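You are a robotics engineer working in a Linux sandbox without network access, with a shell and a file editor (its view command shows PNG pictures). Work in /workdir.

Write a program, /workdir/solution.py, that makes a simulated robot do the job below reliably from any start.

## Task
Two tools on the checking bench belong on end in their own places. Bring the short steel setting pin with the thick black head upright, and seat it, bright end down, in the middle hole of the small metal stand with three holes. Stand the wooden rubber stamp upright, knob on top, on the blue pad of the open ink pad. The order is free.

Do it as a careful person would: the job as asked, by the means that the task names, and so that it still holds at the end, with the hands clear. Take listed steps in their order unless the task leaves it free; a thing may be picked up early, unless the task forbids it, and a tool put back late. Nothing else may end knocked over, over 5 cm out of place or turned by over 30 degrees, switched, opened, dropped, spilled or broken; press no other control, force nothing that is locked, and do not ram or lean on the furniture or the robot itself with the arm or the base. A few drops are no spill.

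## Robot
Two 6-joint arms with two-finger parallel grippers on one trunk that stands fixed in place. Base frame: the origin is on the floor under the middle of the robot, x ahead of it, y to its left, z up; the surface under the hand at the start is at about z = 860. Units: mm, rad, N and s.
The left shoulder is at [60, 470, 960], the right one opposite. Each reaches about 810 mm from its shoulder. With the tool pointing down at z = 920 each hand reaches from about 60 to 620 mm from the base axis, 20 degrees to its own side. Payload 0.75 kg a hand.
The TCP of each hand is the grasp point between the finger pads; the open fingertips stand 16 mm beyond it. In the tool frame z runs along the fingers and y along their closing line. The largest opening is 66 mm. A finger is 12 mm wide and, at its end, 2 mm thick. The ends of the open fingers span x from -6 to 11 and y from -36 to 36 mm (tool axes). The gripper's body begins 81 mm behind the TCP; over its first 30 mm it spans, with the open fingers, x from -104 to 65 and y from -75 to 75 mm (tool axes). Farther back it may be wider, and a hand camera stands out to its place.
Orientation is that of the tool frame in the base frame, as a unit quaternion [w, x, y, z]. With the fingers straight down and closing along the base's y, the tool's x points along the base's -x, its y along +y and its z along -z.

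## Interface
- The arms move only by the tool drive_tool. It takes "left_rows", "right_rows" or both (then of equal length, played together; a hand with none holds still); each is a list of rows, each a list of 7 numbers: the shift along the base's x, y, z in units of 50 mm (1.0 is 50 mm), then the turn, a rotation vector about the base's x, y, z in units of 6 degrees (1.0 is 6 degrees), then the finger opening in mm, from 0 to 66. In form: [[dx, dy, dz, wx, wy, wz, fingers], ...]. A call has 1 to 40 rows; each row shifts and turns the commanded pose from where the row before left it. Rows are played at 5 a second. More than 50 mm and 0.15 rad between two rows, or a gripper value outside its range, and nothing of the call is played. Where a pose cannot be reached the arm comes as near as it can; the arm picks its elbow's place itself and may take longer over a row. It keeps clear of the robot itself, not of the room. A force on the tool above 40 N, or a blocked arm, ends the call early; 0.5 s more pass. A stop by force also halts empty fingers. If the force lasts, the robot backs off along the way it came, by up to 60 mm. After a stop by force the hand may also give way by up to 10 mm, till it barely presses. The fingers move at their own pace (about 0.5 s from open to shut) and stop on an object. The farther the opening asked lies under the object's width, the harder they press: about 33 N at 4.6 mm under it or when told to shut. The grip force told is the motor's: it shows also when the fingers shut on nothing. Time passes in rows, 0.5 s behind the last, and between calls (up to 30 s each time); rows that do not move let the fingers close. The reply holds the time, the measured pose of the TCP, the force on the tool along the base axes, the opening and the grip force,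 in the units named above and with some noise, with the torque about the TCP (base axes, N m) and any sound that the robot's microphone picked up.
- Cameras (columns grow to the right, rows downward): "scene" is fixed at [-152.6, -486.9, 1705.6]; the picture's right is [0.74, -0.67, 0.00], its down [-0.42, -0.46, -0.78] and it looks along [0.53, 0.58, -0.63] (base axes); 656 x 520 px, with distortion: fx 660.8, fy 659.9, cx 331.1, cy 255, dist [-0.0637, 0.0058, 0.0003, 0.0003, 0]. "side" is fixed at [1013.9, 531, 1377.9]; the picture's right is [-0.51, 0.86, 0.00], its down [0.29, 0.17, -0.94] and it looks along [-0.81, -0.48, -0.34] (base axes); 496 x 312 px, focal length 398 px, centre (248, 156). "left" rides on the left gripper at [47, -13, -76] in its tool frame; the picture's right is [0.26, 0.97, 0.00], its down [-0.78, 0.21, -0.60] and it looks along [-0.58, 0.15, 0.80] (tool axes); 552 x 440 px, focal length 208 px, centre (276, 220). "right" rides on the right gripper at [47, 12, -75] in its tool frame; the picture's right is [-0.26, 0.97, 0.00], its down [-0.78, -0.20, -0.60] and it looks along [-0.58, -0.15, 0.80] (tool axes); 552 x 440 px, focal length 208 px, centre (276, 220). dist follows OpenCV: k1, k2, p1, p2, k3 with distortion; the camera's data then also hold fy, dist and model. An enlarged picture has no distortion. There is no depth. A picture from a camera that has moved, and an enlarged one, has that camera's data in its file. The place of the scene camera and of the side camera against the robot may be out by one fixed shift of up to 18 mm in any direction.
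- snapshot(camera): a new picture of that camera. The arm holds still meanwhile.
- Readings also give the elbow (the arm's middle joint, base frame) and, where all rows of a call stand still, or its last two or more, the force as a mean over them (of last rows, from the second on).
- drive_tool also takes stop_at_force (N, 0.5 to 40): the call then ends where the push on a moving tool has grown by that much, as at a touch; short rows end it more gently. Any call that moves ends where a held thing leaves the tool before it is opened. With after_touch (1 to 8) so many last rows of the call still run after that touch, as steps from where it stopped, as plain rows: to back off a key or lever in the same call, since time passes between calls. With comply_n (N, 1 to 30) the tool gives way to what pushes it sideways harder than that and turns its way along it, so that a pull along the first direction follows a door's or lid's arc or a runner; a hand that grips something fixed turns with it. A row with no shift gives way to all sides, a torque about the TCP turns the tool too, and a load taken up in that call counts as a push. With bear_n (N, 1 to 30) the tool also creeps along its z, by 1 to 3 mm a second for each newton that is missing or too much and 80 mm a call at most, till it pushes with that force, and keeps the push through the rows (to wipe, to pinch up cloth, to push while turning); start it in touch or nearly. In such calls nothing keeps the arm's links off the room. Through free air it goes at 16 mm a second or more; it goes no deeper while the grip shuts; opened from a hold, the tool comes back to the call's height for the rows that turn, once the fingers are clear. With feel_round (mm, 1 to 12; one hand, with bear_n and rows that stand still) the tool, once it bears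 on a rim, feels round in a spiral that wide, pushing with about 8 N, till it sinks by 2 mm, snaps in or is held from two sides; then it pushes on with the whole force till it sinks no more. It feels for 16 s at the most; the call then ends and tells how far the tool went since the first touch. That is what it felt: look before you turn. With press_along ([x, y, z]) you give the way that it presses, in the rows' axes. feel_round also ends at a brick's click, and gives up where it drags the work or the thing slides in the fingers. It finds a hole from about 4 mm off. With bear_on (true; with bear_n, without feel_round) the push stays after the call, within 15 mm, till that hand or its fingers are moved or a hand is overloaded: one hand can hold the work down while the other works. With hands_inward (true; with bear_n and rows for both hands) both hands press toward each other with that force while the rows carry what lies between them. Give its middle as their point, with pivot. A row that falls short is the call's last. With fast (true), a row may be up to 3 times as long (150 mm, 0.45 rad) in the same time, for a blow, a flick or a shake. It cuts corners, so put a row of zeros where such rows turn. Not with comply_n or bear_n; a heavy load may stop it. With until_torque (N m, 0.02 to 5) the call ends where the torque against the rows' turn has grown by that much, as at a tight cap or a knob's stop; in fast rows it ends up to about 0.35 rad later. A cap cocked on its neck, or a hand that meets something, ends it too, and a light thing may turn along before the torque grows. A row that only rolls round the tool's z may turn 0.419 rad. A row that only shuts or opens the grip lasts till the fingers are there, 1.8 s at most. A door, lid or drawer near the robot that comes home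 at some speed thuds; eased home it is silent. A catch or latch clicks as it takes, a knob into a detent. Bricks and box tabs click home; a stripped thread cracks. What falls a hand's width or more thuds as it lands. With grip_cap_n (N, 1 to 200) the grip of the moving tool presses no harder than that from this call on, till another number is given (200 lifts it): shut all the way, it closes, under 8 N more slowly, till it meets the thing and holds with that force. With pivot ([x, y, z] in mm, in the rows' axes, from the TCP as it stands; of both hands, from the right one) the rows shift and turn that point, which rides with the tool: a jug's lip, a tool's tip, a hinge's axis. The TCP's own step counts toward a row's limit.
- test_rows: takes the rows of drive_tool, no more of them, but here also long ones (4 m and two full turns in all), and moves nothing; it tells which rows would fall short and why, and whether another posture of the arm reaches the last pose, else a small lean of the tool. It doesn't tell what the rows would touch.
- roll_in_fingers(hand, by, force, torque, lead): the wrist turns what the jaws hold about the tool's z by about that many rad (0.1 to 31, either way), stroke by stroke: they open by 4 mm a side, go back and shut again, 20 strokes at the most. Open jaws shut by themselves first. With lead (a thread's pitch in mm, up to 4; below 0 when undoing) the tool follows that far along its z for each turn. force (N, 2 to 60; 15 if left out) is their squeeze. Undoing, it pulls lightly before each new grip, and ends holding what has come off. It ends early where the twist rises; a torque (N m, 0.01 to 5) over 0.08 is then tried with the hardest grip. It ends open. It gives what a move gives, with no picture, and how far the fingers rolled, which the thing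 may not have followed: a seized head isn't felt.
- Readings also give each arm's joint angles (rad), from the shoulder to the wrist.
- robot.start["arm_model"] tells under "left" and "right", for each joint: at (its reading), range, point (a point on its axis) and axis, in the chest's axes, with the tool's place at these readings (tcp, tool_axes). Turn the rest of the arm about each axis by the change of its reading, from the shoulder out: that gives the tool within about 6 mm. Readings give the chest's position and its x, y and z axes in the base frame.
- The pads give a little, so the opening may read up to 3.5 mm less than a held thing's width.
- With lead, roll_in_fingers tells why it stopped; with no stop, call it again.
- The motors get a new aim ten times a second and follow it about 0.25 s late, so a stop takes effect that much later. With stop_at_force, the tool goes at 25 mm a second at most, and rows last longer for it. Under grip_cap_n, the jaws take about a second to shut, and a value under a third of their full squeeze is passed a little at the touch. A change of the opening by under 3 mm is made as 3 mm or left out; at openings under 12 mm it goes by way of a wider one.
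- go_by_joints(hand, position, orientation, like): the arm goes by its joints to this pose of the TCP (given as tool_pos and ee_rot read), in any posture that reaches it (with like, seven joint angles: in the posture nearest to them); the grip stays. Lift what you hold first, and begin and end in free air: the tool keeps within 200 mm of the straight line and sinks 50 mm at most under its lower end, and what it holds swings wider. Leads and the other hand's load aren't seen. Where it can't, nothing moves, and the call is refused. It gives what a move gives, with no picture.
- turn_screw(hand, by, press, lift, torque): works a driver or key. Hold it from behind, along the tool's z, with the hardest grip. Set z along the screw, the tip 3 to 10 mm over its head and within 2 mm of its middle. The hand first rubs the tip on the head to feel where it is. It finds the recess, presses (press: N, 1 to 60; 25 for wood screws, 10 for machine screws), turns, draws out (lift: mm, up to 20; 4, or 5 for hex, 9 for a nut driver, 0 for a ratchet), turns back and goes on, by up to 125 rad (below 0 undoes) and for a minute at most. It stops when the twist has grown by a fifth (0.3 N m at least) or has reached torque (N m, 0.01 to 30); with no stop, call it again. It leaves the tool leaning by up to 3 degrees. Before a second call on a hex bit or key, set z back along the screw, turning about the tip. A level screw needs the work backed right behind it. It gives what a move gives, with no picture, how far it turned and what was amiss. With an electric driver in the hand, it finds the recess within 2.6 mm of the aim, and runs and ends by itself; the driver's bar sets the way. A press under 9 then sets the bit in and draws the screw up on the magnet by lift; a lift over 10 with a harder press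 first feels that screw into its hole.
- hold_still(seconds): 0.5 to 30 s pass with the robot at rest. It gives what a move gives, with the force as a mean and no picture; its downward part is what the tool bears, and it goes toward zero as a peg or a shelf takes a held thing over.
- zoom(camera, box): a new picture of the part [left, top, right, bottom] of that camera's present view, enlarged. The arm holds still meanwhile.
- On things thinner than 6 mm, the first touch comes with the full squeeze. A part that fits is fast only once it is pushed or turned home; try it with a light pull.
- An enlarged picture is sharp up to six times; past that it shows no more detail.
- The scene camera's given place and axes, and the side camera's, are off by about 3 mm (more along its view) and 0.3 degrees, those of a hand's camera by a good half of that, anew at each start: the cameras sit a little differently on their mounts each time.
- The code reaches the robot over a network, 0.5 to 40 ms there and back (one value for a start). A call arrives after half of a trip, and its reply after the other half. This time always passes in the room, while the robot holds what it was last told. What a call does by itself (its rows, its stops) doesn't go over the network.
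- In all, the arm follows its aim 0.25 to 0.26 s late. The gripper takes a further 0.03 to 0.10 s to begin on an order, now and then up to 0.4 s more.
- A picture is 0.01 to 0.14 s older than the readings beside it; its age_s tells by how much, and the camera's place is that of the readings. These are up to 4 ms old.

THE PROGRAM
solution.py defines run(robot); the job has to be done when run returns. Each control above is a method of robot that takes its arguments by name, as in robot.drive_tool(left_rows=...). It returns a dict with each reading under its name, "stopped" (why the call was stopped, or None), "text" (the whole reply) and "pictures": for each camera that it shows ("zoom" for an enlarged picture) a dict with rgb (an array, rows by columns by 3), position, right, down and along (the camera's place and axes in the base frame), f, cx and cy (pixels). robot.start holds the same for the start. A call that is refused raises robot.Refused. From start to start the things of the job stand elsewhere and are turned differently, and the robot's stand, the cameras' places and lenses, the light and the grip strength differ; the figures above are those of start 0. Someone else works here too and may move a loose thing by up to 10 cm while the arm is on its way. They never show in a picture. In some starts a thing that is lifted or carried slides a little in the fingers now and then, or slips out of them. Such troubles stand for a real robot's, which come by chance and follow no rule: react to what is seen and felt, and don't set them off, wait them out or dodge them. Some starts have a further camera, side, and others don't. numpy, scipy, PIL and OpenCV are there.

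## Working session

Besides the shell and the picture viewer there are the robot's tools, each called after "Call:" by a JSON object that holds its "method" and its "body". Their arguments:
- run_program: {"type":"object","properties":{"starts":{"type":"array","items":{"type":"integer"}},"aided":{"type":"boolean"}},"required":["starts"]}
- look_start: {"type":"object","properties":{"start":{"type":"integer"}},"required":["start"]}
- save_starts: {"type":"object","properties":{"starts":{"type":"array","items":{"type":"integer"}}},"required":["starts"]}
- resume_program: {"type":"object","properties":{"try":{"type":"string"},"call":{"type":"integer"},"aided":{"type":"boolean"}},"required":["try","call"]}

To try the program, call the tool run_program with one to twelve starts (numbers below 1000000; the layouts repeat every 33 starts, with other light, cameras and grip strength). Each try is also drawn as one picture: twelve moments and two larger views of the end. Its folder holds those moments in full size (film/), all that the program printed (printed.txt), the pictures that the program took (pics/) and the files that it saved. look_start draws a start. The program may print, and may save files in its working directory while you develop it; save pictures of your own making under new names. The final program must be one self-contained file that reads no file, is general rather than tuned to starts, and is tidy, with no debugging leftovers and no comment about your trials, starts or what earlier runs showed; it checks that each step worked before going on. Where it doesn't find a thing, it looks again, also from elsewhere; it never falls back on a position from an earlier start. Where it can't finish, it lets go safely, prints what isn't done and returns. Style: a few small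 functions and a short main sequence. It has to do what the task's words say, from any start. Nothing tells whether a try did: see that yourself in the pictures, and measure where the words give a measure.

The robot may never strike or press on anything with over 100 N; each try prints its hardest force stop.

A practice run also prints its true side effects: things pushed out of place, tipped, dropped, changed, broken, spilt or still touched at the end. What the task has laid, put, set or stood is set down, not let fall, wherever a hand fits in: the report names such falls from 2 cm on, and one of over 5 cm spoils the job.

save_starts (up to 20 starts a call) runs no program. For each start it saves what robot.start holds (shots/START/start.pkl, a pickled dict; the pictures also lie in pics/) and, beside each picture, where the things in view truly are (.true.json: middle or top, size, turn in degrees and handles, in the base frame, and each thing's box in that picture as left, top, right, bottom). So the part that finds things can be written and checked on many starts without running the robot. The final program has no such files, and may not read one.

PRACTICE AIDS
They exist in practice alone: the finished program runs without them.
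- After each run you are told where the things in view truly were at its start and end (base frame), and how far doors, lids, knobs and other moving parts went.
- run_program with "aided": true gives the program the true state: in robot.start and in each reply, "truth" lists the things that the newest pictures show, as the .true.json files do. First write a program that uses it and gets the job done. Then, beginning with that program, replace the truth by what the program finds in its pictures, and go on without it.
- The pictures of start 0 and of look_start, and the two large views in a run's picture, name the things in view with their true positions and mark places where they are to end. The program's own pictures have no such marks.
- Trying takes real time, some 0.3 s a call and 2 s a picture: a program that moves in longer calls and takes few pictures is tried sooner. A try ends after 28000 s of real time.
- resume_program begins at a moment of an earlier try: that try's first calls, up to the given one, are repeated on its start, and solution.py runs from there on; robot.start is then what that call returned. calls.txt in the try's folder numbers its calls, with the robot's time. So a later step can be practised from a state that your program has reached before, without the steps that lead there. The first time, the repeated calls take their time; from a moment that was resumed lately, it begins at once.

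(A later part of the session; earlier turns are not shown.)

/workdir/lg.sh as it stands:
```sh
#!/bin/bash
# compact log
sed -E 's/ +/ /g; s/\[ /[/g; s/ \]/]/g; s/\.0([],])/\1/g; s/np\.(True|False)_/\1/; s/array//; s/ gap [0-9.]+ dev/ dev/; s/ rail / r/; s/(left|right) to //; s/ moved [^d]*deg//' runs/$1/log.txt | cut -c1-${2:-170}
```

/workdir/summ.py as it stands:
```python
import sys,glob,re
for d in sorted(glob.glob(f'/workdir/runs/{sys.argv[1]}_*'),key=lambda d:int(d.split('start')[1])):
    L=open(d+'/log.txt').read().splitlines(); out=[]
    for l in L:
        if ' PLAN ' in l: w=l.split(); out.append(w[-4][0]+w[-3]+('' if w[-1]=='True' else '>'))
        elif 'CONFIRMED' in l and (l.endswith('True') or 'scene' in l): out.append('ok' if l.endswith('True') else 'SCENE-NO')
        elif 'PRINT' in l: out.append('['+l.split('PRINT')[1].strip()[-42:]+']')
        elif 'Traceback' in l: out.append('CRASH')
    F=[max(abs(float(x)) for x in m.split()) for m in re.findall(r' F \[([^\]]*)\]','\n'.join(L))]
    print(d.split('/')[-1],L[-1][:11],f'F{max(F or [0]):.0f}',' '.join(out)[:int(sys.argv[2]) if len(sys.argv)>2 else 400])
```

Call:
{"method": "run_program", "body": {"starts": [81,82,83,84,85,86,88,89,91,92,93,94], "aided": true}}

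```text
start 81: the program ran to its end; ended at 166 s after 121 calls; force stops 0; side effects: none; picture: runs/023_start81/film.png
truly, at the start (base frame, mm): setting pin middle [484.0, -119.0, 871.0], turned -89.0 degrees; middle pin stand hole top [430.0, -270.0, 872.0], turned -90.0 degrees; rubber stamp middle [492.0, 20.0, 897.0], turned -90.0 degrees; ink pad top [490.0, 211.0, 874.0], turned 110.0 degrees; pin stand middle [430.0, -270.0, 879.0], turned -90.0 degrees; left battery catch middle [650.0, -608.0, 1077.0], turned to 0.0 degrees (shut 0.0, open 50.0); battery pack middle [650.0, -640.0, 1096.0], turned -90.0 degrees; right battery catch middle [650.0, -672.0, 1077.0], turned to 0.0 degrees (shut 0.0, open 50.0); ink pad middle [456.0, 199.0, 868.0], turned 110.0 degrees; left bench drawer middle [398.0, 347.0, 741.0], slid to 0.0 (shut 0.0, open 360.0); scanner tool head middle [649.0, -642.0, 965.0], turned -90.0 degrees
truly, at the end (base frame, mm): setting pin middle [441.0, -271.0, 912.0], turned 66.0 degrees; middle pin stand hole top [440.0, -271.0, 872.0], turned -90.0 degrees; rubber stamp middle [487.0, 220.0, 913.0], turned -90.0 degrees; ink pad top [490.0, 211.0, 874.0], turned 110.0 degrees; pin stand middle [440.0, -271.0, 879.0], turned -90.0 degrees; left battery catch middle [650.0, -608.0, 1077.0], turned to 0.0 degrees (shut 0.0, open 50.0); battery pack middle [650.0, -640.0, 1096.0], turned -90.0 degrees; right battery catch middle [650.0, -672.0, 1077.0], turned to 0.0 degrees (shut 0.0, open 50.0); ink pad middle [456.0, 199.0, 868.0], turned 110.0 degrees
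truly, parts that move: left battery catch turns from 0 (shut) to 50 (open) degrees: 0 at the start, 0 to 0 on the way, 0 at the end; right battery catch turns from 0 (shut) to 50 (open) degrees: 0 at the start, 0 to 0 on the way, 0 at the end; left bench drawer slides from 0 (shut) to 360 (open) mm: 0 at the start, 0 to 0 on the way, 0 at the end; middle bench drawer slides from 0 (shut) to 360 (open) mm: 0 at the start, 0 to 0 on the way, 0 at the end; scanner switch slides from 0 (shut) to 16 (open) mm: 0 at the start, 0 to 0 on the way, 0 at the end

start 82: the program ran to its end; ended at 163 s after 121 calls; force stops 0; side effects: none; picture: runs/023_start82/film.png
truly, at the start (base frame, mm): setting pin middle [534.0, -19.0, 871.0], turned -89.0 degrees; middle pin stand hole top [480.0, -170.0, 872.0], turned -90.0 degrees; rubber stamp middle [542.0, 120.0, 897.0], turned -90.0 degrees; ink pad top [395.0, 257.0, 874.0], turned -65.0 degrees; ink pad middle [428.0, 272.0, 868.0], turned -65.0 degrees; left battery catch middle [700.0, -508.0, 1077.0], turned to 0.0 degrees (shut 0.0, open 50.0); battery pack middle [700.0, -540.0, 1096.0], turned -90.0 degrees; right battery catch middle [700.0, -572.0, 1077.0], turned to 0.0 degrees (shut 0.0, open 50.0); left bench drawer middle [448.0, 447.0, 741.0], slid to 0.0 (shut 0.0, open 360.0); scanner switch middle [664.0, -532.0, 905.0], slid to 0.0 (shut 0.0, open 16.0)
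truly, at the end (base frame, mm): setting pin middle [480.0, -168.0, 912.0], turned 64.0 degrees; middle pin stand hole top [480.0, -169.0, 872.0], turned -90.0 degrees; rubber stamp middle [390.0, 257.0, 913.0], turned -66.0 degrees; ink pad top [395.0, 257.0, 874.0], turned -66.0 degrees; ink pad middle [428.0, 272.0, 868.0], turned -66.0 degrees; left battery catch middle [700.0, -508.0, 1077.0], turned to 0.0 degrees (shut 0.0, open 50.0); battery pack middle [700.0, -540.0, 1096.0], turned -90.0 degrees; right battery catch middle [700.0, -572.0, 1077.0], turned to 0.0 degrees (shut 0.0, open 50.0); left bench drawer middle [448.0, 447.0, 741.0], slid to 0.0 (shut 0.0, open 360.0)
truly, parts that move: left battery catch turns from 0 (shut) to 50 (open) degrees: 0 at the start, 0 to 0 on the way, 0 at the end; right battery catch turns from 0 (shut) to 50 (open) degrees: 0 at the start, 0 to 0 on the way, 0 at the end; left bench drawer slides from 0 (shut) to 360 (open) mm: 0 at the start, 0 to 0 on the way, 0 at the end; scanner switch slides from 0 (shut) to 16 (open) mm: 0 at the start, 0 to 0 on the way, 0 at the end; middle bench drawer slides from 0 (shut) to 360 (open) mm: 0 at the start, 0 to 0 on the way, 0 at the end

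start 83: the program ran to its end; ended at 176 s after 131 calls; force stops 0; side effects: none; picture: runs/023_start83/film.png
truly, at the start (base frame, mm): setting pin middle [484.0, -119.0, 871.0], turned -89.0 degrees; middle pin stand hole top [430.0, -270.0, 872.0], turned -90.0 degrees; rubber stamp middle [492.0, 20.0, 897.0], turned -90.0 degrees; ink pad top [345.0, 232.0, 874.0], turned -136.0 degrees; pin stand middle [430.0, -270.0, 879.0], turned -90.0 degrees; left battery catch middle [650.0, -608.0, 1077.0], turned to 0.0 degrees (shut 0.0, open 50.0); ink pad middle [370.0, 206.0, 868.0], turned -136.0 degrees; battery pack middle [650.0, -640.0, 1096.0], turned -90.0 degrees; right battery catch middle [650.0, -672.0, 1077.0], turned to 0.0 degrees (shut 0.0, open 50.0); left bench drawer middle [398.0, 347.0, 741.0], slid to 0.0 (shut 0.0, open 360.0); scanner tool head middle [649.0, -642.0, 965.0], turned -90.0 degrees
truly, at the end (base frame, mm): setting pin middle [426.0, -266.0, 912.0], turned 65.0 degrees; middle pin stand hole top [425.0, -267.0, 872.0], turned -90.0 degrees; rubber stamp middle [343.0, 232.0, 913.0], turned -135.0 degrees; ink pad top [345.0, 232.0, 874.0], turned -136.0 degrees; pin stand middle [425.0, -267.0, 879.0], turned -90.0 degrees; ink pad middle [370.0, 206.0, 868.0], turned -136.0 degrees; left battery catch middle [650.0, -608.0, 1077.0], turned to 0.0 degrees (shut 0.0, open 50.0); battery pack middle [650.0, -640.0, 1096.0], turned -90.0 degrees; right battery catch middle [650.0, -672.0, 1077.0], turned to 0.0 degrees (shut 0.0, open 50.0)
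truly, parts that move: left battery catch turns from 0 (shut) to 50 (open) degrees: 0 at the start, 0 to 0 on the way, 0 at the end; right battery catch turns from 0 (shut) to 50 (open) degrees: 0 at the start, 0 to 0 on the way, 0 at the end; left bench drawer slides from 0 (shut) to 360 (open) mm: 0 at the start, 0 to 0 on the way, 0 at the end; scanner switch slides from 0 (shut) to 16 (open) mm: 0 at the start, 0 to 0 on the way, 0 at the end; middle bench drawer slides from 0 (shut) to 360 (open) mm: 0 at the start, 0 to 0 on the way, 0 at the end

start 84: the program ran to its end; ended at 177 s after 139 calls; force stops 0; side effects: none; picture: runs/023_start84/film.png
truly, at the start (base frame, mm): setting pin middle [484.0, -19.0, 871.0], turned -89.0 degrees; middle pin stand hole top [430.0, -170.0, 872.0], turned -90.0 degrees; rubber stamp middle [492.0, 120.0, 897.0], turned -90.0 degrees; ink pad top [343.0, 241.0, 874.0], turned 29.0 degrees; left battery catch middle [650.0, -508.0, 1077.0], turned to 0.0 degrees (shut 0.0, open 50.0); battery pack middle [650.0, -540.0, 1096.0], turned -90.0 degrees; ink pad middle [325.0, 273.0, 868.0], turned 29.0 degrees; right battery catch middle [650.0, -572.0, 1077.0], turned to 0.0 degrees (shut 0.0, open 50.0); scanner switch middle [614.0, -532.0, 905.0], slid to 0.0 (shut 0.0, open 16.0); scanner tool head middle [649.0, -542.0, 965.0], turned -90.0 degrees; left bench drawer middle [398.0, 447.0, 741.0], slid to 0.0 (shut 0.0, open 360.0); pin stand middle [430.0, -170.0, 879.0], turned -90.0 degrees; right bench drawer middle [398.0, -588.0, 741.0], slid to 0.0 (shut 0.0, open 360.0)
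truly, at the end (base frame, mm): setting pin middle [430.0, -171.0, 912.0], turned 79.0 degrees; middle pin stand hole top [431.0, -170.0, 872.0], turned -90.0 degrees; rubber stamp middle [345.0, 241.0, 913.0], turned 30.0 degrees; ink pad top [343.0, 241.0, 874.0], turned 29.0 degrees; ink pad middle [325.0, 273.0, 868.0], turned 29.0 degrees; left battery catch middle [650.0, -508.0, 1077.0], turned to 0.0 degrees (shut 0.0, open 50.0); battery pack middle [650.0, -540.0, 1096.0], turned -90.0 degrees; right battery catch middle [650.0, -572.0, 1077.0], turned to 0.0 degrees (shut 0.0, open 50.0); scanner tool head middle [649.0, -542.0, 965.0], turned -90.0 degrees; left bench drawer middle [398.0, 447.0, 741.0], slid to 0.0 (shut 0.0, open 360.0); pin stand middle [431.0, -170.0, 879.0], turned -90.0 degrees; right bench drawer middle [398.0, -588.0, 741.0], slid to 0.0 (shut 0.0, open 360.0)
truly, parts that move: left battery catch turns from 0 (shut) to 50 (open) degrees: 0 at the start, 0 to 0 on the way, 0 at the end; right battery catch turns from 0 (shut) to 50 (open) degrees: 0 at the start, 0 to 0 on the way, 0 at the end; scanner switch slides from 0 (shut) to 16 (open) mm: 0 at the start, 0 to 0 on the way, 0 at the end; left bench drawer slides from 0 (shut) to 360 (open) mm: 0 at the start, 0 to 0 on the way, 0 at the end; right bench drawer slides from 0 (shut) to 360 (open) mm: 0 at the start, 0 to 0 on the way, 0 at the end; middle bench drawer slides from 0 (shut) to 360 (open) mm: 0 at the start, 0 to 0 on the way, 0 at the end
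the pin stand is no longer where it was

start 85: the program ran to its end; ended at 161 s after 120 calls; force stops 0; side effects: none; picture: runs/023_start85/film.png
truly, at the start (base frame, mm): setting pin middle [484.0, -119.0, 871.0], turned -89.0 degrees; middle pin stand hole top [430.0, -270.0, 872.0], turned -90.0 degrees; rubber stamp middle [492.0, 20.0, 897.0], turned -90.0 degrees; ink pad top [467.0, 172.0, 874.0], turned 142.0 degrees; pin stand middle [430.0, -270.0, 879.0], turned -90.0 degrees; left battery catch middle [650.0, -608.0, 1077.0], turned to 0.0 degrees (shut 0.0, open 50.0); battery pack middle [650.0, -640.0, 1096.0], turned -90.0 degrees; right battery catch middle [650.0, -672.0, 1077.0], turned to 0.0 degrees (shut 0.0, open 50.0); left bench drawer middle [398.0, 347.0, 741.0], slid to 0.0 (shut 0.0, open 360.0); scanner tool head middle [649.0, -642.0, 965.0], turned -90.0 degrees
truly, at the end (base frame, mm): setting pin middle [431.0, -266.0, 912.0], turned 60.0 degrees; middle pin stand hole top [431.0, -267.0, 872.0], turned -90.0 degrees; rubber stamp middle [463.0, 173.0, 913.0], turned -37.0 degrees; ink pad top [467.0, 172.0, 874.0], turned 142.0 degrees; pin stand middle [431.0, -267.0, 879.0], turned -90.0 degrees; left battery catch middle [650.0, -608.0, 1077.0], turned to 0.0 degrees (shut 0.0, open 50.0); battery pack middle [650.0, -640.0, 1096.0], turned -90.0 degrees; right battery catch middle [650.0, -672.0, 1077.0], turned to 0.0 degrees (shut 0.0, open 50.0); scanner tool head middle [649.0, -642.0, 965.0], turned -90.0 degrees
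truly, parts that move: left battery catch turns from 0 (shut) to 50 (open) degrees: 0 at the start, 0 to 0 on the way, 0 at the end; right battery catch turns from 0 (shut) to 50 (open) degrees: 0 at the start, 0 to 0 on the way, 0 at the end; left bench drawer slides from 0 (shut) to 360 (open) mm: 0 at the start, 0 to 0 on the way, 0 at the end; middle bench drawer slides from 0 (shut) to 360 (open) mm: 0 at the start, 0 to 0 on the way, 0 at the end; scanner switch slides from 0 (shut) to 16 (open) mm: 0 at the start, 0 to 0 on the way, 0 at the end

start 86: the program ran to its end; ended at 179 s after 127 calls; force stops 0; side effects: none; picture: runs/023_start86/film.png
truly, at the start (base frame, mm): setting pin middle [484.0, -69.0, 871.0], turned -89.0 degrees; middle pin stand hole top [430.0, -220.0, 872.0], turned -90.0 degrees; rubber stamp middle [492.0, 70.0, 897.0], turned -90.0 degrees; ink pad top [357.0, 184.0, 874.0], turned -2.0 degrees; left battery catch middle [650.0, -558.0, 1077.0], turned to 0.0 degrees (shut 0.0, open 50.0); battery pack middle [650.0, -590.0, 1096.0], turned -90.0 degrees; right battery catch middle [650.0, -622.0, 1077.0], turned to 0.0 degrees (shut 0.0, open 50.0); pin stand middle [430.0, -220.0, 879.0], turned -90.0 degrees; ink pad middle [358.0, 220.0, 868.0], turned -2.0 degrees; scanner switch middle [614.0, -582.0, 905.0], slid to 0.0 (shut 0.0, open 16.0); scanner tool head middle [649.0, -592.0, 965.0], turned -90.0 degrees; left bench drawer middle [398.0, 397.0, 741.0], slid to 0.0 (shut 0.0, open 360.0)
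truly, at the end (base frame, mm): setting pin middle [432.0, -221.0, 912.0], turned 68.0 degrees; middle pin stand hole top [431.0, -220.0, 872.0], turned -90.0 degrees; rubber stamp middle [357.0, 183.0, 913.0], turned -1.0 degrees; ink pad top [357.0, 184.0, 874.0], turned -1.0 degrees; left battery catch middle [650.0, -558.0, 1077.0], turned to 0.0 degrees (shut 0.0, open 50.0); battery pack middle [650.0, -590.0, 1096.0], turned -90.0 degrees; right battery catch middle [650.0, -622.0, 1077.0], turned to 0.0 degrees (shut 0.0, open 50.0); ink pad middle [358.0, 220.0, 868.0], turned -1.0 degrees; pin stand middle [431.0, -220.0, 879.0], turned -90.0 degrees; left bench drawer middle [398.0, 397.0, 741.0], slid to 0.0 (shut 0.0, open 360.0); scanner tool head middle [649.0, -592.0, 965.0], turned -90.0 degrees
truly, parts that move: left battery catch turns from 0 (shut) to 50 (open) degrees: 0 at the start, 0 to 0 on the way, 0 at the end; right battery catch turns from 0 (shut) to 50 (open) degrees: 0 at the start, 0 to 0 on the way, 0 at the end; scanner switch slides from 0 (shut) to 16 (open) mm: 0 at the start, 0 to 0 on the way, 0 at the end; left bench drawer slides from 0 (shut) to 360 (open) mm: 0 at the start, 0 to 0 on the way, 0 at the end; middle bench drawer slides from 0 (shut) to 360 (open) mm: 0 at the start, 0 to 0 on the way, 0 at the end

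start 88: the program ran to its end; ended at 165 s after 124 calls; force stops 0; side effects: none; picture: runs/023_start88/film.png
truly, at the start (base frame, mm): setting pin middle [534.0, -19.0, 871.0], turned -89.0 degrees; middle pin stand hole top [480.0, -170.0, 872.0], turned -90.0 degrees; rubber stamp middle [542.0, 120.0, 897.0], turned -90.0 degrees; ink pad top [499.0, 388.0, 874.0], turned 118.0 degrees; left battery catch middle [700.0, -508.0, 1077.0], turned to 0.0 degrees (shut 0.0, open 50.0); battery pack middle [700.0, -540.0, 1096.0], turned -90.0 degrees; right battery catch middle [700.0, -572.0, 1077.0], turned to 0.0 degrees (shut 0.0, open 50.0); ink pad middle [467.0, 371.0, 868.0], turned 118.0 degrees
truly, at the end (base frame, mm): setting pin middle [482.0, -169.0, 912.0], turned 67.0 degrees; middle pin stand hole top [481.0, -170.0, 872.0], turned -90.0 degrees; rubber stamp middle [498.0, 386.0, 913.0], turned -62.0 degrees; ink pad top [499.0, 388.0, 874.0], turned 118.0 degrees; ink pad middle [467.0, 371.0, 868.0], turned 118.0 degrees; left battery catch middle [700.0, -508.0, 1077.0], turned to 0.0 degrees (shut 0.0, open 50.0); battery pack middle [700.0, -540.0, 1096.0], turned -90.0 degrees; right battery catch middle [700.0, -572.0, 1077.0], turned to 0.0 degrees (shut 0.0, open 50.0)
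truly, parts that move: left battery catch turns from 0 (shut) to 50 (open) degrees: 0 at the start, 0 to 0 on the way, 0 at the end; right battery catch turns from 0 (shut) to 50 (open) degrees: 0 at the start, 0 to 0 on the way, 0 at the end; left bench drawer slides from 0 (shut) to 360 (open) mm: 0 at the start, 0 to 0 on the way, 0 at the end; middle bench drawer slides from 0 (shut) to 360 (open) mm: 0 at the start, 0 to 0 on the way, 0 at the end; scanner switch slides from 0 (shut) to 16 (open) mm: 0 at the start, 0 to 0 on the way, 0 at the end

start 89: the program ran to its end; ended at 220 s after 158 calls; force stops 0; side effects: none; picture: runs/023_start89/film.png
truly, at the start (base frame, mm): setting pin middle [484.0, -69.0, 871.0], turned -89.0 degrees; middle pin stand hole top [430.0, -220.0, 872.0], turned -90.0 degrees; rubber stamp middle [502.0, 54.0, 900.0], turned -104.0 degrees; ink pad top [421.0, 199.0, 874.0], turned -171.0 degrees; left battery catch middle [650.0, -558.0, 1077.0], turned to 0.0 degrees (shut 0.0, open 50.0); battery pack middle [650.0, -590.0, 1096.0], turned -90.0 degrees; right battery catch middle [650.0, -622.0, 1077.0], turned to 0.0 degrees (shut 0.0, open 50.0); pin stand middle [430.0, -220.0, 879.0], turned -90.0 degrees; scanner switch middle [614.0, -582.0, 905.0], slid to 0.0 (shut 0.0, open 16.0); ink pad middle [426.0, 163.0, 868.0], turned -171.0 degrees; scanner tool head middle [649.0, -592.0, 965.0], turned -90.0 degrees; left bench drawer middle [398.0, 397.0, 741.0], slid to 0.0 (shut 0.0, open 360.0)
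truly, at the end (base frame, mm): setting pin middle [436.0, -217.0, 912.0], turned -134.0 degrees; middle pin stand hole top [435.0, -218.0, 872.0], turned -90.0 degrees; rubber stamp middle [420.0, 194.0, 913.0], turned 7.0 degrees; ink pad top [420.0, 199.0, 874.0], turned -171.0 degrees; left battery catch middle [650.0, -558.0, 1077.0], turned to 0.0 degrees (shut 0.0, open 50.0); battery pack middle [650.0, -590.0, 1096.0], turned -90.0 degrees; right battery catch middle [650.0, -622.0, 1077.0], turned to 0.0 degrees (shut 0.0, open 50.0); pin stand middle [435.0, -218.0, 879.0], turned -90.0 degrees; ink pad middle [426.0, 163.0, 868.0], turned -171.0 degrees; scanner tool head middle [649.0, -592.0, 965.0], turned -90.0 degrees; left bench drawer middle [398.0, 397.0, 741.0], slid to 0.0 (shut 0.0, open 360.0)
truly, parts that move: left battery catch turns from 0 (shut) to 50 (open) degrees: 0 at the start, 0 to 0 on the way, 0 at the end; right battery catch turns from 0 (shut) to 50 (open) degrees: 0 at the start, 0 to 0 on the way, 0 at the end; scanner switch slides from 0 (shut) to 16 (open) mm: 0 at the start, 0 to 0 on the way, 0 at the end; left bench drawer slides from 0 (shut) to 360 (open) mm: 0 at the start, 0 to 0 on the way, 0 at the end; middle bench drawer slides from 0 (shut) to 360 (open) mm: 0 at the start, 0 to 0 on the way, 0 at the end
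the right arm stopped short: stopped in row 1 (right hand): the held thing left the tool; the commanded pose is now the measured one

start 91: the program ran to its end; ended at 234 s after 177 calls; force stops 0; side effects: none; picture: runs/023_start91/film.png
truly, at the start (base frame, mm): setting pin middle [484.0, -69.0, 871.0], turned -89.0 degrees; middle pin stand hole top [430.0, -220.0, 872.0], turned -90.0 degrees; rubber stamp middle [492.0, 70.0, 897.0], turned -90.0 degrees; ink pad top [423.0, 366.0, 874.0], turned 100.0 degrees; ink pad middle [387.0, 359.0, 868.0], turned 100.0 degrees; left battery catch middle [650.0, -558.0, 1077.0], turned to 0.0 degrees (shut 0.0, open 50.0); battery pack middle [650.0, -590.0, 1096.0], turned -90.0 degrees; right battery catch middle [650.0, -622.0, 1077.0], turned to 0.0 degrees (shut 0.0, open 50.0); pin stand middle [430.0, -220.0, 879.0], turned -90.0 degrees; scanner tool head middle [649.0, -592.0, 965.0], turned -90.0 degrees; left bench drawer middle [398.0, 397.0, 741.0], slid to 0.0 (shut 0.0, open 360.0)
truly, at the end (base frame, mm): setting pin middle [433.0, -217.0, 912.0], turned 82.0 degrees; middle pin stand hole top [433.0, -219.0, 872.0], turned -90.0 degrees; rubber stamp middle [424.0, 365.0, 913.0], turned -80.0 degrees; ink pad top [423.0, 366.0, 874.0], turned 100.0 degrees; ink pad middle [387.0, 359.0, 868.0], turned 100.0 degrees; left battery catch middle [650.0, -558.0, 1077.0], turned to 0.0 degrees (shut 0.0, open 50.0); battery pack middle [650.0, -590.0, 1096.0], turned -90.0 degrees; right battery catch middle [650.0, -622.0, 1077.0], turned to 0.0 degrees (shut 0.0, open 50.0); pin stand middle [433.0, -219.0, 879.0], turned -90.0 degrees; scanner tool head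 middle [649.0, -592.0, 965.0], turned -90.0 degrees
truly, parts that move: left battery catch turns from 0 (shut) to 50 (open) degrees: 0 at the start, 0 to 0 on the way, 0 at the end; right battery catch turns from 0 (shut) to 50 (open) degrees: 0 at the start, 0 to 0 on the way, 0 at the end; left bench drawer slides from 0 (shut) to 360 (open) mm: 0 at the start, 0 to 0 on the way, 0 at the end; middle bench drawer slides from 0 (shut) to 360 (open) mm: 0 at the start, 0 to 0 on the way, 0 at the end; scanner switch slides from 0 (shut) to 16 (open) mm: 0 at the start, 0 to 0 on the way, 0 at the end

start 92: the program ran to its end; ended at 247 s after 173 calls; force stops 0; side effects: none; picture: runs/023_start92/film.png
truly, at the start (base frame, mm): setting pin middle [534.0, -119.0, 871.0], turned -89.0 degrees; middle pin stand hole top [480.0, -270.0, 872.0], turned -90.0 degrees; rubber stamp middle [542.0, 20.0, 897.0], turned -90.0 degrees; ink pad top [458.0, 252.0, 874.0], turned -20.0 degrees; pin stand middle [480.0, -270.0, 879.0], turned -90.0 degrees; ink pad middle [471.0, 286.0, 868.0], turned -20.0 degrees
truly, at the end (base frame, mm): setting pin middle [460.0, -264.0, 912.0], turned 106.0 degrees; middle pin stand hole top [460.0, -265.0, 872.0], turned -89.0 degrees; rubber stamp middle [459.0, 249.0, 913.0], turned -21.0 degrees; ink pad top [458.0, 252.0, 874.0], turned -20.0 degrees; pin stand middle [460.0, -265.0, 879.0], turned -89.0 degrees; ink pad middle [471.0, 286.0, 868.0], turned -20.0 degrees; left battery catch middle [700.0, -608.0, 1077.0], turned to 0.0 degrees (shut 0.0, open 50.0); battery pack middle [700.0, -640.0, 1096.0], turned -90.0 degrees
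truly, parts that move: middle bench drawer slides from 0 (shut) to 360 (open) mm: 0 at the start, 0 to 0 on the way, 0 at the end; scanner switch slides from 0 (shut) to 16 (open) mm: 0 at the start, 0 to 0 on the way, 0 at the end; left bench drawer slides from 0 (shut) to 360 (open) mm: 0 at the start, 0 to 0 on the way, 0 at the end; left battery catch turns from 0 (shut) to 50 (open) degrees: 0 at the start, 0 to 0 on the way, 0 at the end
the right arm stopped short: stopped in row 6 (right hand): the held thing left the tool; the commanded pose is now the measured one
the setting pin is no longer where it was
the left arm stopped short: stopped in row 10 (left hand): the held thing left the tool; the commanded pose is now the measured one

start 93: the program ran to its end; ended at 169 s after 125 calls; force stops 0; side effects: none; picture: runs/023_start93/film.png
truly, at the start (base frame, mm): setting pin middle [534.0, -69.0, 871.0], turned -89.0 degrees; middle pin stand hole top [480.0, -220.0, 872.0], turned -90.0 degrees; rubber stamp middle [542.0, 70.0, 897.0], turned -90.0 degrees; ink pad top [425.0, 279.0, 874.0], turned -140.0 degrees; ink pad middle [448.0, 251.0, 868.0], turned -140.0 degrees; left battery catch middle [700.0, -558.0, 1077.0], turned to 0.0 degrees (shut 0.0, open 50.0); pin stand middle [480.0, -220.0, 879.0], turned -90.0 degrees; battery pack middle [700.0, -590.0, 1096.0], turned -90.0 degrees; right battery catch middle [700.0, -622.0, 1077.0], turned to 0.0 degrees (shut 0.0, open 50.0); left bench drawer middle [448.0, 397.0, 741.0], slid to 0.0 (shut 0.0, open 360.0)
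truly, at the end (base frame, mm): setting pin middle [481.0, -218.0, 912.0], turned 75.0 degrees; middle pin stand hole top [481.0, -219.0, 872.0], turned -90.0 degrees; rubber stamp middle [427.0, 274.0, 913.0], turned 39.0 degrees; ink pad top [425.0, 278.0, 874.0], turned -140.0 degrees; ink pad middle [448.0, 251.0, 868.0], turned -140.0 degrees; left battery catch middle [700.0, -558.0, 1077.0], turned to 0.0 degrees (shut 0.0, open 50.0); pin stand middle [481.0, -219.0, 879.0], turned -90.0 degrees; battery pack middle [700.0, -590.0, 1096.0], turned -90.0 degrees; right battery catch middle [700.0, -622.0, 1077.0], turned to 0.0 degrees (shut 0.0, open 50.0)
truly, parts that move: left battery catch turns from 0 (shut) to 50 (open) degrees: 0 at the start, 0 to 0 on the way, 0 at the end; right battery catch turns from 0 (shut) to 50 (open) degrees: 0 at the start, 0 to 0 on the way, 0 at the end; left bench drawer slides from 0 (shut) to 360 (open) mm: 0 at the start, 0 to 0 on the way, 0 at the end; middle bench drawer slides from 0 (shut) to 360 (open) mm: 0 at the start, 0 to 0 on the way, 0 at the end; scanner switch slides from 0 (shut) to 16 (open) mm: 0 at the start, 0 to 0 on the way, 0 at the end

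start 94: the program ran to its end; ended at 171 s after 124 calls; force stops 0; side effects: none; picture: runs/023_start94/film.png
truly, at the start (base frame, mm): setting pin middle [484.0, -69.0, 871.0], turned -89.0 degrees; middle pin stand hole top [430.0, -220.0, 872.0], turned -90.0 degrees; rubber stamp middle [492.0, 70.0, 897.0], turned -90.0 degrees; ink pad top [316.0, 289.0, 874.0], turned -143.0 degrees; ink pad middle [338.0, 260.0, 868.0], turned -143.0 degrees; left battery catch middle [650.0, -558.0, 1077.0], turned to 0.0 degrees (shut 0.0, open 50.0); battery pack middle [650.0, -590.0, 1096.0], turned -90.0 degrees; right battery catch middle [650.0, -622.0, 1077.0], turned to 0.0 degrees (shut 0.0, open 50.0); pin stand middle [430.0, -220.0, 879.0], turned -90.0 degrees; scanner switch middle [614.0, -582.0, 905.0], slid to 0.0 (shut 0.0, open 16.0); scanner tool head middle [649.0, -592.0, 965.0], turned -90.0 degrees; left bench drawer middle [398.0, 397.0, 741.0], slid to 0.0 (shut 0.0, open 360.0)
truly, at the end (base frame, mm): setting pin middle [431.0, -223.0, 912.0], turned 68.0 degrees; middle pin stand hole top [430.0, -223.0, 872.0], turned -90.0 degrees; rubber stamp middle [317.0, 289.0, 913.0], turned 38.0 degrees; ink pad top [316.0, 289.0, 874.0], turned -143.0 degrees; ink pad middle [338.0, 260.0, 868.0], turned -143.0 degrees; left battery catch middle [650.0, -558.0, 1077.0], turned to 0.0 degrees (shut 0.0, open 50.0); battery pack middle [650.0, -590.0, 1096.0], turned -90.0 degrees; right battery catch middle [650.0, -622.0, 1077.0], turned to 0.0 degrees (shut 0.0, open 50.0); pin stand middle [430.0, -223.0, 879.0], turned -90.0 degrees; left bench drawer middle [398.0, 397.0, 741.0], slid to 0.0 (shut 0.0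, open 360.0); scanner tool head middle [649.0, -592.0, 965.0], turned -90.0 degrees
truly, parts that move: left battery catch turns from 0 (shut) to 50 (open) degrees: 0 at the start, 0 to 0 on the way, 0 at the end; right battery catch turns from 0 (shut) to 50 (open) degrees: 0 at the start, 0 to 0 on the way, 0 at the end; scanner switch slides from 0 (shut) to 16 (open) mm: 0 at the start, 0 to 0 on the way, 0 at the end; left bench drawer slides from 0 (shut) to 360 (open) mm: 0 at the start, 0 to 0 on the way, 0 at the end
```

```bash
cd /workdir; python3 summ.py 023; cat > pin.sh <<'E'
#!/bin/bash
# the insertion, compactly
./lg.sh $1 200 | awk '/PLAN left/{exit} /HELD/{on=1} on' | sed -E 's/^\[([0-9]+) [0-9.]+\]/\1/; s/ true \[([^]]*)\].*/ T[\1]/; s/ dev.*//; s/ z \[.*\] err/ err/; s/fit#[0-9]+ //; s/track_load g pin/P/; s/track stand/S/; s/HELD True/H/; s/ axis//; s/ gap.*//; s/c=//' | awk '{printf "%s%s", ($1==p?" |":"\n"), ($1==p?substr($0,length($1)+1):$0); p=$1}' | cut -c1-${2:-230}
E
chmod +x pin.sh; ./pin.sh 023_start81 | head -32
```

```text
023_start81 [121 164.6] F23 r55 ok l80> l0 ok ok ok
023_start82 [121 161.6] F24 r55 ok l80> l0 ok ok ok
023_start83 [131 174.3] F23 r55 ok l80> l0 ok ok ok
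023_start84 [139 175.9] F21 r55 [the pin stand is no longer where it was] ok l55> l0 ok ok ok
023_start85 [120 159.6] F22 r55 ok l80> l0 ok ok ok
023_start86 [127 177.8] F20 r55 ok l70> l0 ok ok ok
023_start88 [124 164.2] F25 r55 ok l70> l0 ok ok ok
023_start89 [158 219.9] F21 r55 [the commanded pose is now the measured one] r55 ok l55> l0 ok ok ok
023_start91 [177 233.0] F19 r55 ok l80> l0 ok ok ok
023_start92 [173 245.7] F19 r55 [the commanded pose is now the measured one] r55 [the setting pin is no longer where it was] r55 ok l80> [the commanded pose is now the measured one] l30 ok ok ok
023_start93 [125 168.4] F21 r55 ok l80> l0 ok ok ok
023_start94 [124 169.7] F28 r55 ok l80> l0 ok ok ok

24 H [-0.5 -1.7 6.3] [-84. -1. -54.]
25 swing [423.9 -268.7 984.] err [1.3 -0.3 3.] r513.0
26 P q=0.65 [436. -274.4 960.8] tilt 4 T[436, -271, 962] | H [0.3 -1.6 11.2] [-82. 0. -58.] | S q=0.48 [430.2 -274. 876.3] tilt 1 T[430, -270, 879] | SIGHT [-2.1 -7.9 51.1]
27 move [422.8 -269.3 975.6] err [0.5 2.3 -1.7] 0.2deg F [-9.3 -8.9 -0.6]
28 P q=0.60 [432.1 -271.6 947.1] tilt 1 T[433, -268, 948] | H [0.3 -1.5 11.2] [-82. 0. -58.] | S q=0.57 [429. -273.2 877.5] tilt 1 T[430, -270, 879] | SIGHT [1.3 -2.6 36.1]
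29 move [421.7 -269.3 969.4] err [-1.1 -0.7 3.1] 0.4deg F [8.2 13.7 -2.7]
30 P q=0.59 [429.9 -274.6 945.8] tilt 1 T[430, -271, 947] | H [0.3 -1.6 11.2] [-81. 0. -58.] | S q=0.59 [429.1 -273.1 877.8] tilt 1 T[430, -270, 879] | SIGHT [-1.2 -0.5 34.5]
31 move [421.7 -269.6 968.9] err [0.4 -1.6 -2.2] 0.3deg F [0.6 3.3 4.8]
32 P q=0.63 [431.2 -275.6 939.8] tilt 1 T[431, -272, 941] | H [0.3 -1.6 11.2] [-82. 0. -58.] | S q=0.62 [428.9 -273.1 877.8] tilt 1 T[430, -270, 879] | SIGHT [-2.2 -1.4 28.5]
33 move [421.6 -269.6 963.7] err [-1.5 0.8 -0.5] 0.7deg F [-1. -0.3 3.3]
34 P q=0.58 [427.8 -273. 936.] tilt 4 T[429, -270, 937] | H [0.4 -1.7 11.4] [-84. -1. -54.] | S q=0.64 [428.7 -272.9 877.8] tilt 1 T[430, -270, 879] | SIGHT [1. 3.5 24.8]
35 move [422.6 -269.8 962.] err [-0.1 0.9 -0.8] 0.2deg F [0.2 0.4 3.7]
36 P q=0.58 [431.9 -272.9 934.7] tilt 1 T[433, -269, 936] | H [0.4 -1.7 11.4] [-84. -0. -54.] | S q=0.67 [432.6 -272.9 877.9] tilt 0 T[434, -270, 879] | SIGHT [0.5 1.1 23.3]
37 move [424.6 -269. 958.3] err [0.3 -1.5 1.7] 0.2deg F [-2.2 1.8 4.4]
38 P q=0.58 [434.9 -275.3 933.3] tilt 2 T[435, -271, 935] | H [0.3 -1.6 11.3] [-82. 0. -57.] | S q=0.67 [435.3 -274.6 877.8] tilt 0 T[436, -271, 879] | SIGHT [-1.1 -0.6 22.1]
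39 move [427.4 -270.9 957.1] err [1. -0.3 2.4] 0.7deg F [-5.5 -1.8 -8.7]
40 P q=0.58 [437.2 -274.9 932.7] tilt 2 T[438, -272, 934] | H [0.5 -1.6 11.3] [-84. -0. -55.] | S q=0.66 [436.9 -274.3 877.9] tilt 0 T[438, -271, 879] | SIGHT [0.5 0.7 21.3]
41 move [429. -270.6 956.3] err [-0.3 1.6 -2.6] 0.8deg F [4. 1.3 4.5]
42 P q=0.59 [438.1 -273.6 927.1] tilt 1 T[439, -270, 928] | H [0.3 -1.7 11.3] [-83. 0. -56.] | S q=0.68 [437.9 -274.5 877.9] tilt 0 T[439, -271, 879] | SIGHT [0.4 -0.3 15.7]
43 move [429.7 -270.7 944.6] err [0.1 -0.7 0.9] 0.3deg F [0.9 3.6 5.7]
44 move [429.8 -271.4 942.5] err [0. -0.3 0.1] 0.2deg F [0.3 4.9 5.1]
45 move [429.8 -271.4 939.6] err [-0.1 0.2 -1.4] 0.4deg F [1. -1.8 4.6]
46 move! [429.8 -271.4 935.2] err [0.2 0.2 2.9] 0.1deg F [1.3 2.2 8.4]
47 move [429.8 -271.4 935.1] err [1.8 0. 2.5] 0.6deg F [-2.6 -3.1 10.5]
48 move! [429.8 -271.4 934.6] err [1.7 -0.2 3.] 0.7deg F [4.4 1.1 13.2]
49 EASE | TOUCH True
50 P q=0.54 [440.9 -275.7 911.] tilt 1 T[441, -271, 912] | H [0.2 -1.6 11.2] [-84. 2. -55.] | S q=0.68 [439.3 -274.8 877.6] tilt 0 T[440, -271, 879] | SIGHT [-1. -1.1 -0.1]
51 grip right 66 -> 65.7
52 move [386.5 -259.7 977.6] err [-0.4 1.3 -1.8] 0.3deg F [7.4 7.9 -5.1]
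53 swing [359.8 -253.5 1016.3] err [1.2 -1.2 2.7] r513.0
54 S q=0.67 [440. -275.3 876.2] tilt 1 T[440, -271, 879] | track g pin q=0.52 [442.1 -275.5 909.] tilt 1 T[441, -271, 912] | CONFIRMED right setting pin True
```

```bash
cd /workdir; ./pin.sh 023_start92 | grep -v "^[a-z]" | head -64
```

```text
76 H [-2.3 -0.4 7.9] [-81. -1. -59.]
77 swing [474.2 -269.8 984.9] err [1.2 -1. 4.7] r564.0
78 P q=0.59 [484.5 -274.7 965.] tilt 3 T[479, -270, 961] | H [-2.5 -0.4 10.5] [-79. -0. -61.] | S q=0.58 [484.3 -278.3 883.5] tilt 2 T[480, -270, 879] | SIGHT [0.3 0.9 48.1]
79 move [476.4 -271.8 978.9] err [-1.8 1.3 -0.9] 0.5deg F [0.2 1.5 5.6]
80 P q=0.59 [484.2 -274.1 953.9] tilt 2 T[478, -269, 949] | H [-2.5 -0.4 10.3] [-78. 0. -62.] | S q=0.61 [485.1 -277.8 883.4] tilt 3 T[480, -270, 879] | SIGHT [0.6 1.6 37.1]
81 move [477.3 -270.7 973.3] err [1.1 -0.2 0.8] 0.5deg F [-10.8 -9.2 -2.3]
82 P q=0.62 [487. -275. 949.6] tilt 3 T[481, -270, 945] | H [-2.5 -0.4 10.4] [-79. -0. -61.] | S q=0.63 [484.6 -277.6 883.3] tilt 3 T[480, -270, 879] | SIGHT [-0.8 -0.9 32.9]
83 move [476.8 -270.6 971.] err [-0.9 0.2 -0.9] 0.5deg F [2. 0.3 5.]
84 P q=0.60 [484.7 -274.3 945.5] tilt 3 T[479, -270, 941] | H [-2.5 -0.4 10.5] [-79. -0. -61.] | S q=0.65 [484.8 -277.2 883.4] tilt 3 T[480, -270, 879] | SIGHT [0.1 1.6 28.6]
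85 move [476.6 -270.5 966.8] err [-0.4 0.7 0.1] 0.3deg F [1.6 1.7 5.4]
86 P q=0.60 [485.2 -273.6 942.5] tilt 3 T[480, -269, 938] | H [-2.5 -0.4 10.4] [-79. -0. -61.] | S q=0.66 [484.9 -277. 883.6] tilt 3 T[480, -270, 879] | SIGHT [0.6 0.5 25.5]
87 move [476.8 -270.6 966.2] err [0.6 0.3 -0.3] 0.2deg F [-11.4 -9.3 -1.1]
88 P q=0.59 [488.8 -275.5 942.3] tilt 8 T[481, -270, 937] | H [-2.8 -0.4 10.5] [-72. 2. -70.] | S q=0.65 [485.2 -277.4 883.6] tilt 3 T[480, -270, 879] | SIGHT [-3. -7.2 25.5]
89 move [473.3 -269.2 967.1] err [2.1 -0.4 0.5] 0.7deg F [1.4 -0.3 -11.1]
90 P q=0.57 [481.8 -273. 942.6] tilt 6 T[476, -268, 939] | H [-2.5 -0.4 10.4] [-79. -0. -62.] | S q=0.62 [484.1 -276.9 882.6] tilt 3 T[480, -270, 879] | SIGHT [2.6 6.8 26.7]
91 move [479.9 -271.6 966.5] err [-3. -0.4 -0.7] 0.7deg F [2.2 1.2 4.5]
92 P q=0.59 [485.4 -275.6 941.6] tilt 3 T[480, -271, 937] | H [-2.4 -0.4 10.3] [-79. -0. -61.] | S q=0.65 [484.9 -276.9 883.4] tilt 3 T[480, -270, 879] | SIGHT [-1. 1.2 24.7]
93 move [477.2 -269.8 965.2] err [0.9 0.1 -0.1] 0.4deg F [1.2 0.2 4.9]
94 P q=0.59 [489.4 -274.8 941.] tilt 8 T[481, -269, 936] | H [-2.8 -0.4 10.4] [-72. 2. -70.] | S q=0.66 [485.4 -276.9 883.5] tilt 3 T[480, -270, 879] | SIGHT [-2.8 -7.3 24.3]
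95 move [477.2 -270.4 963.5] err [1.9 -1.6 1.1] 1.0deg F [0.8 0.3 -10.3]
96 P q=0.57 [490.4 -277.6 939.3] tilt 6 T[480, -271, 936] | H [-3.4 -0.6 11.6] [-67. 3. -74.] | S q=0.64 [482.8 -276.8 882.5] tilt 3 T[478, -269, 879] | SIGHT [-5.2 -9.2 23.4]
97 move [474.4 -270.1 962.7] err [1. -1.8 -0.1] 0.7deg F [1.9 2.1 -9.4]
98 P q=0.51 [484.1 -276.3 935.] tilt 8 T[475, -270, 934] | H [-3.8 -1.2 14.] [-76. -0. -64.] | S q=0.61 [474.5 -274.5 881.8] tilt 3 T[470, -267, 879] | SIGHT [-2.3 -3.8 20.1]
99 move [463.4 -267.5 947.9] err [-3.6 1.5 -2.] 1.3deg F [3.1 1.8 3.7]
100 move! [459.8 -266. 942.9] err [-0.3 -0.1 1.7] 0.3deg F [2.8 0.4 5.4]
101 move [459.8 -266. 941.6] err [0.1 0.3 0.1] 0.4deg F [0.2 2.5 7.]
102 move! [459.8 -266. 938.7] err [0.3 0.3 2.9] 0.4deg F [-7.6 -5. 5.5]
103 move! [459.8 -266. 938.6] err [0.5 0.2 2.9] 0.3deg F [-7.2 -4.8 8.7]
104 move! [459.8 -266. 938.5] err [0.5 -0.2 3.2] 0.7deg F [-3.5 -2.8 10.8]
105 EASE | TOUCH True
106 P q=0.50 [472.9 -271.5 915.2] tilt 3 T[462, -265, 913] | H [-4.1 -1.3 14.7] [-76. 0. -64.] | S q=0.66 [465.8 -270.9 883.] tilt 3 T[460, -265, 879] | SIGHT [-1.9 -5.8 -1.3]
107 grip right 66 -> 65.7
108 move [419.9 -255.7 988.3] err [4. -0.2 1.6] 0.8deg F [9. 7.7 -4.4]
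109 swing [386.3 -249.6 1021.7] err [4.6 -2.6 3.] r564.0
110 S q=0.63 [464.1 -273.3 880.5] tilt 3 T[460, -265, 879] | track g pin q=0.59 [467.2 -272.1 911.1] tilt 3 T[460, -264, 912] | CONFIRMED right setting pin True
111 swing [300. -470. 1150.] err [1.1 -2. 0.] r564.0
112 swing [483.7 45.7 1028.] err [-2.4 0.5 -14.4] r564.0
114 examine stamp q=0.52 [539.1 19.7 893.1] tilt 43 T[542, 20, 897] | RAIL 559.0 | CONFIRMED left rubber stamp False | COST inf | COST 3.9
```

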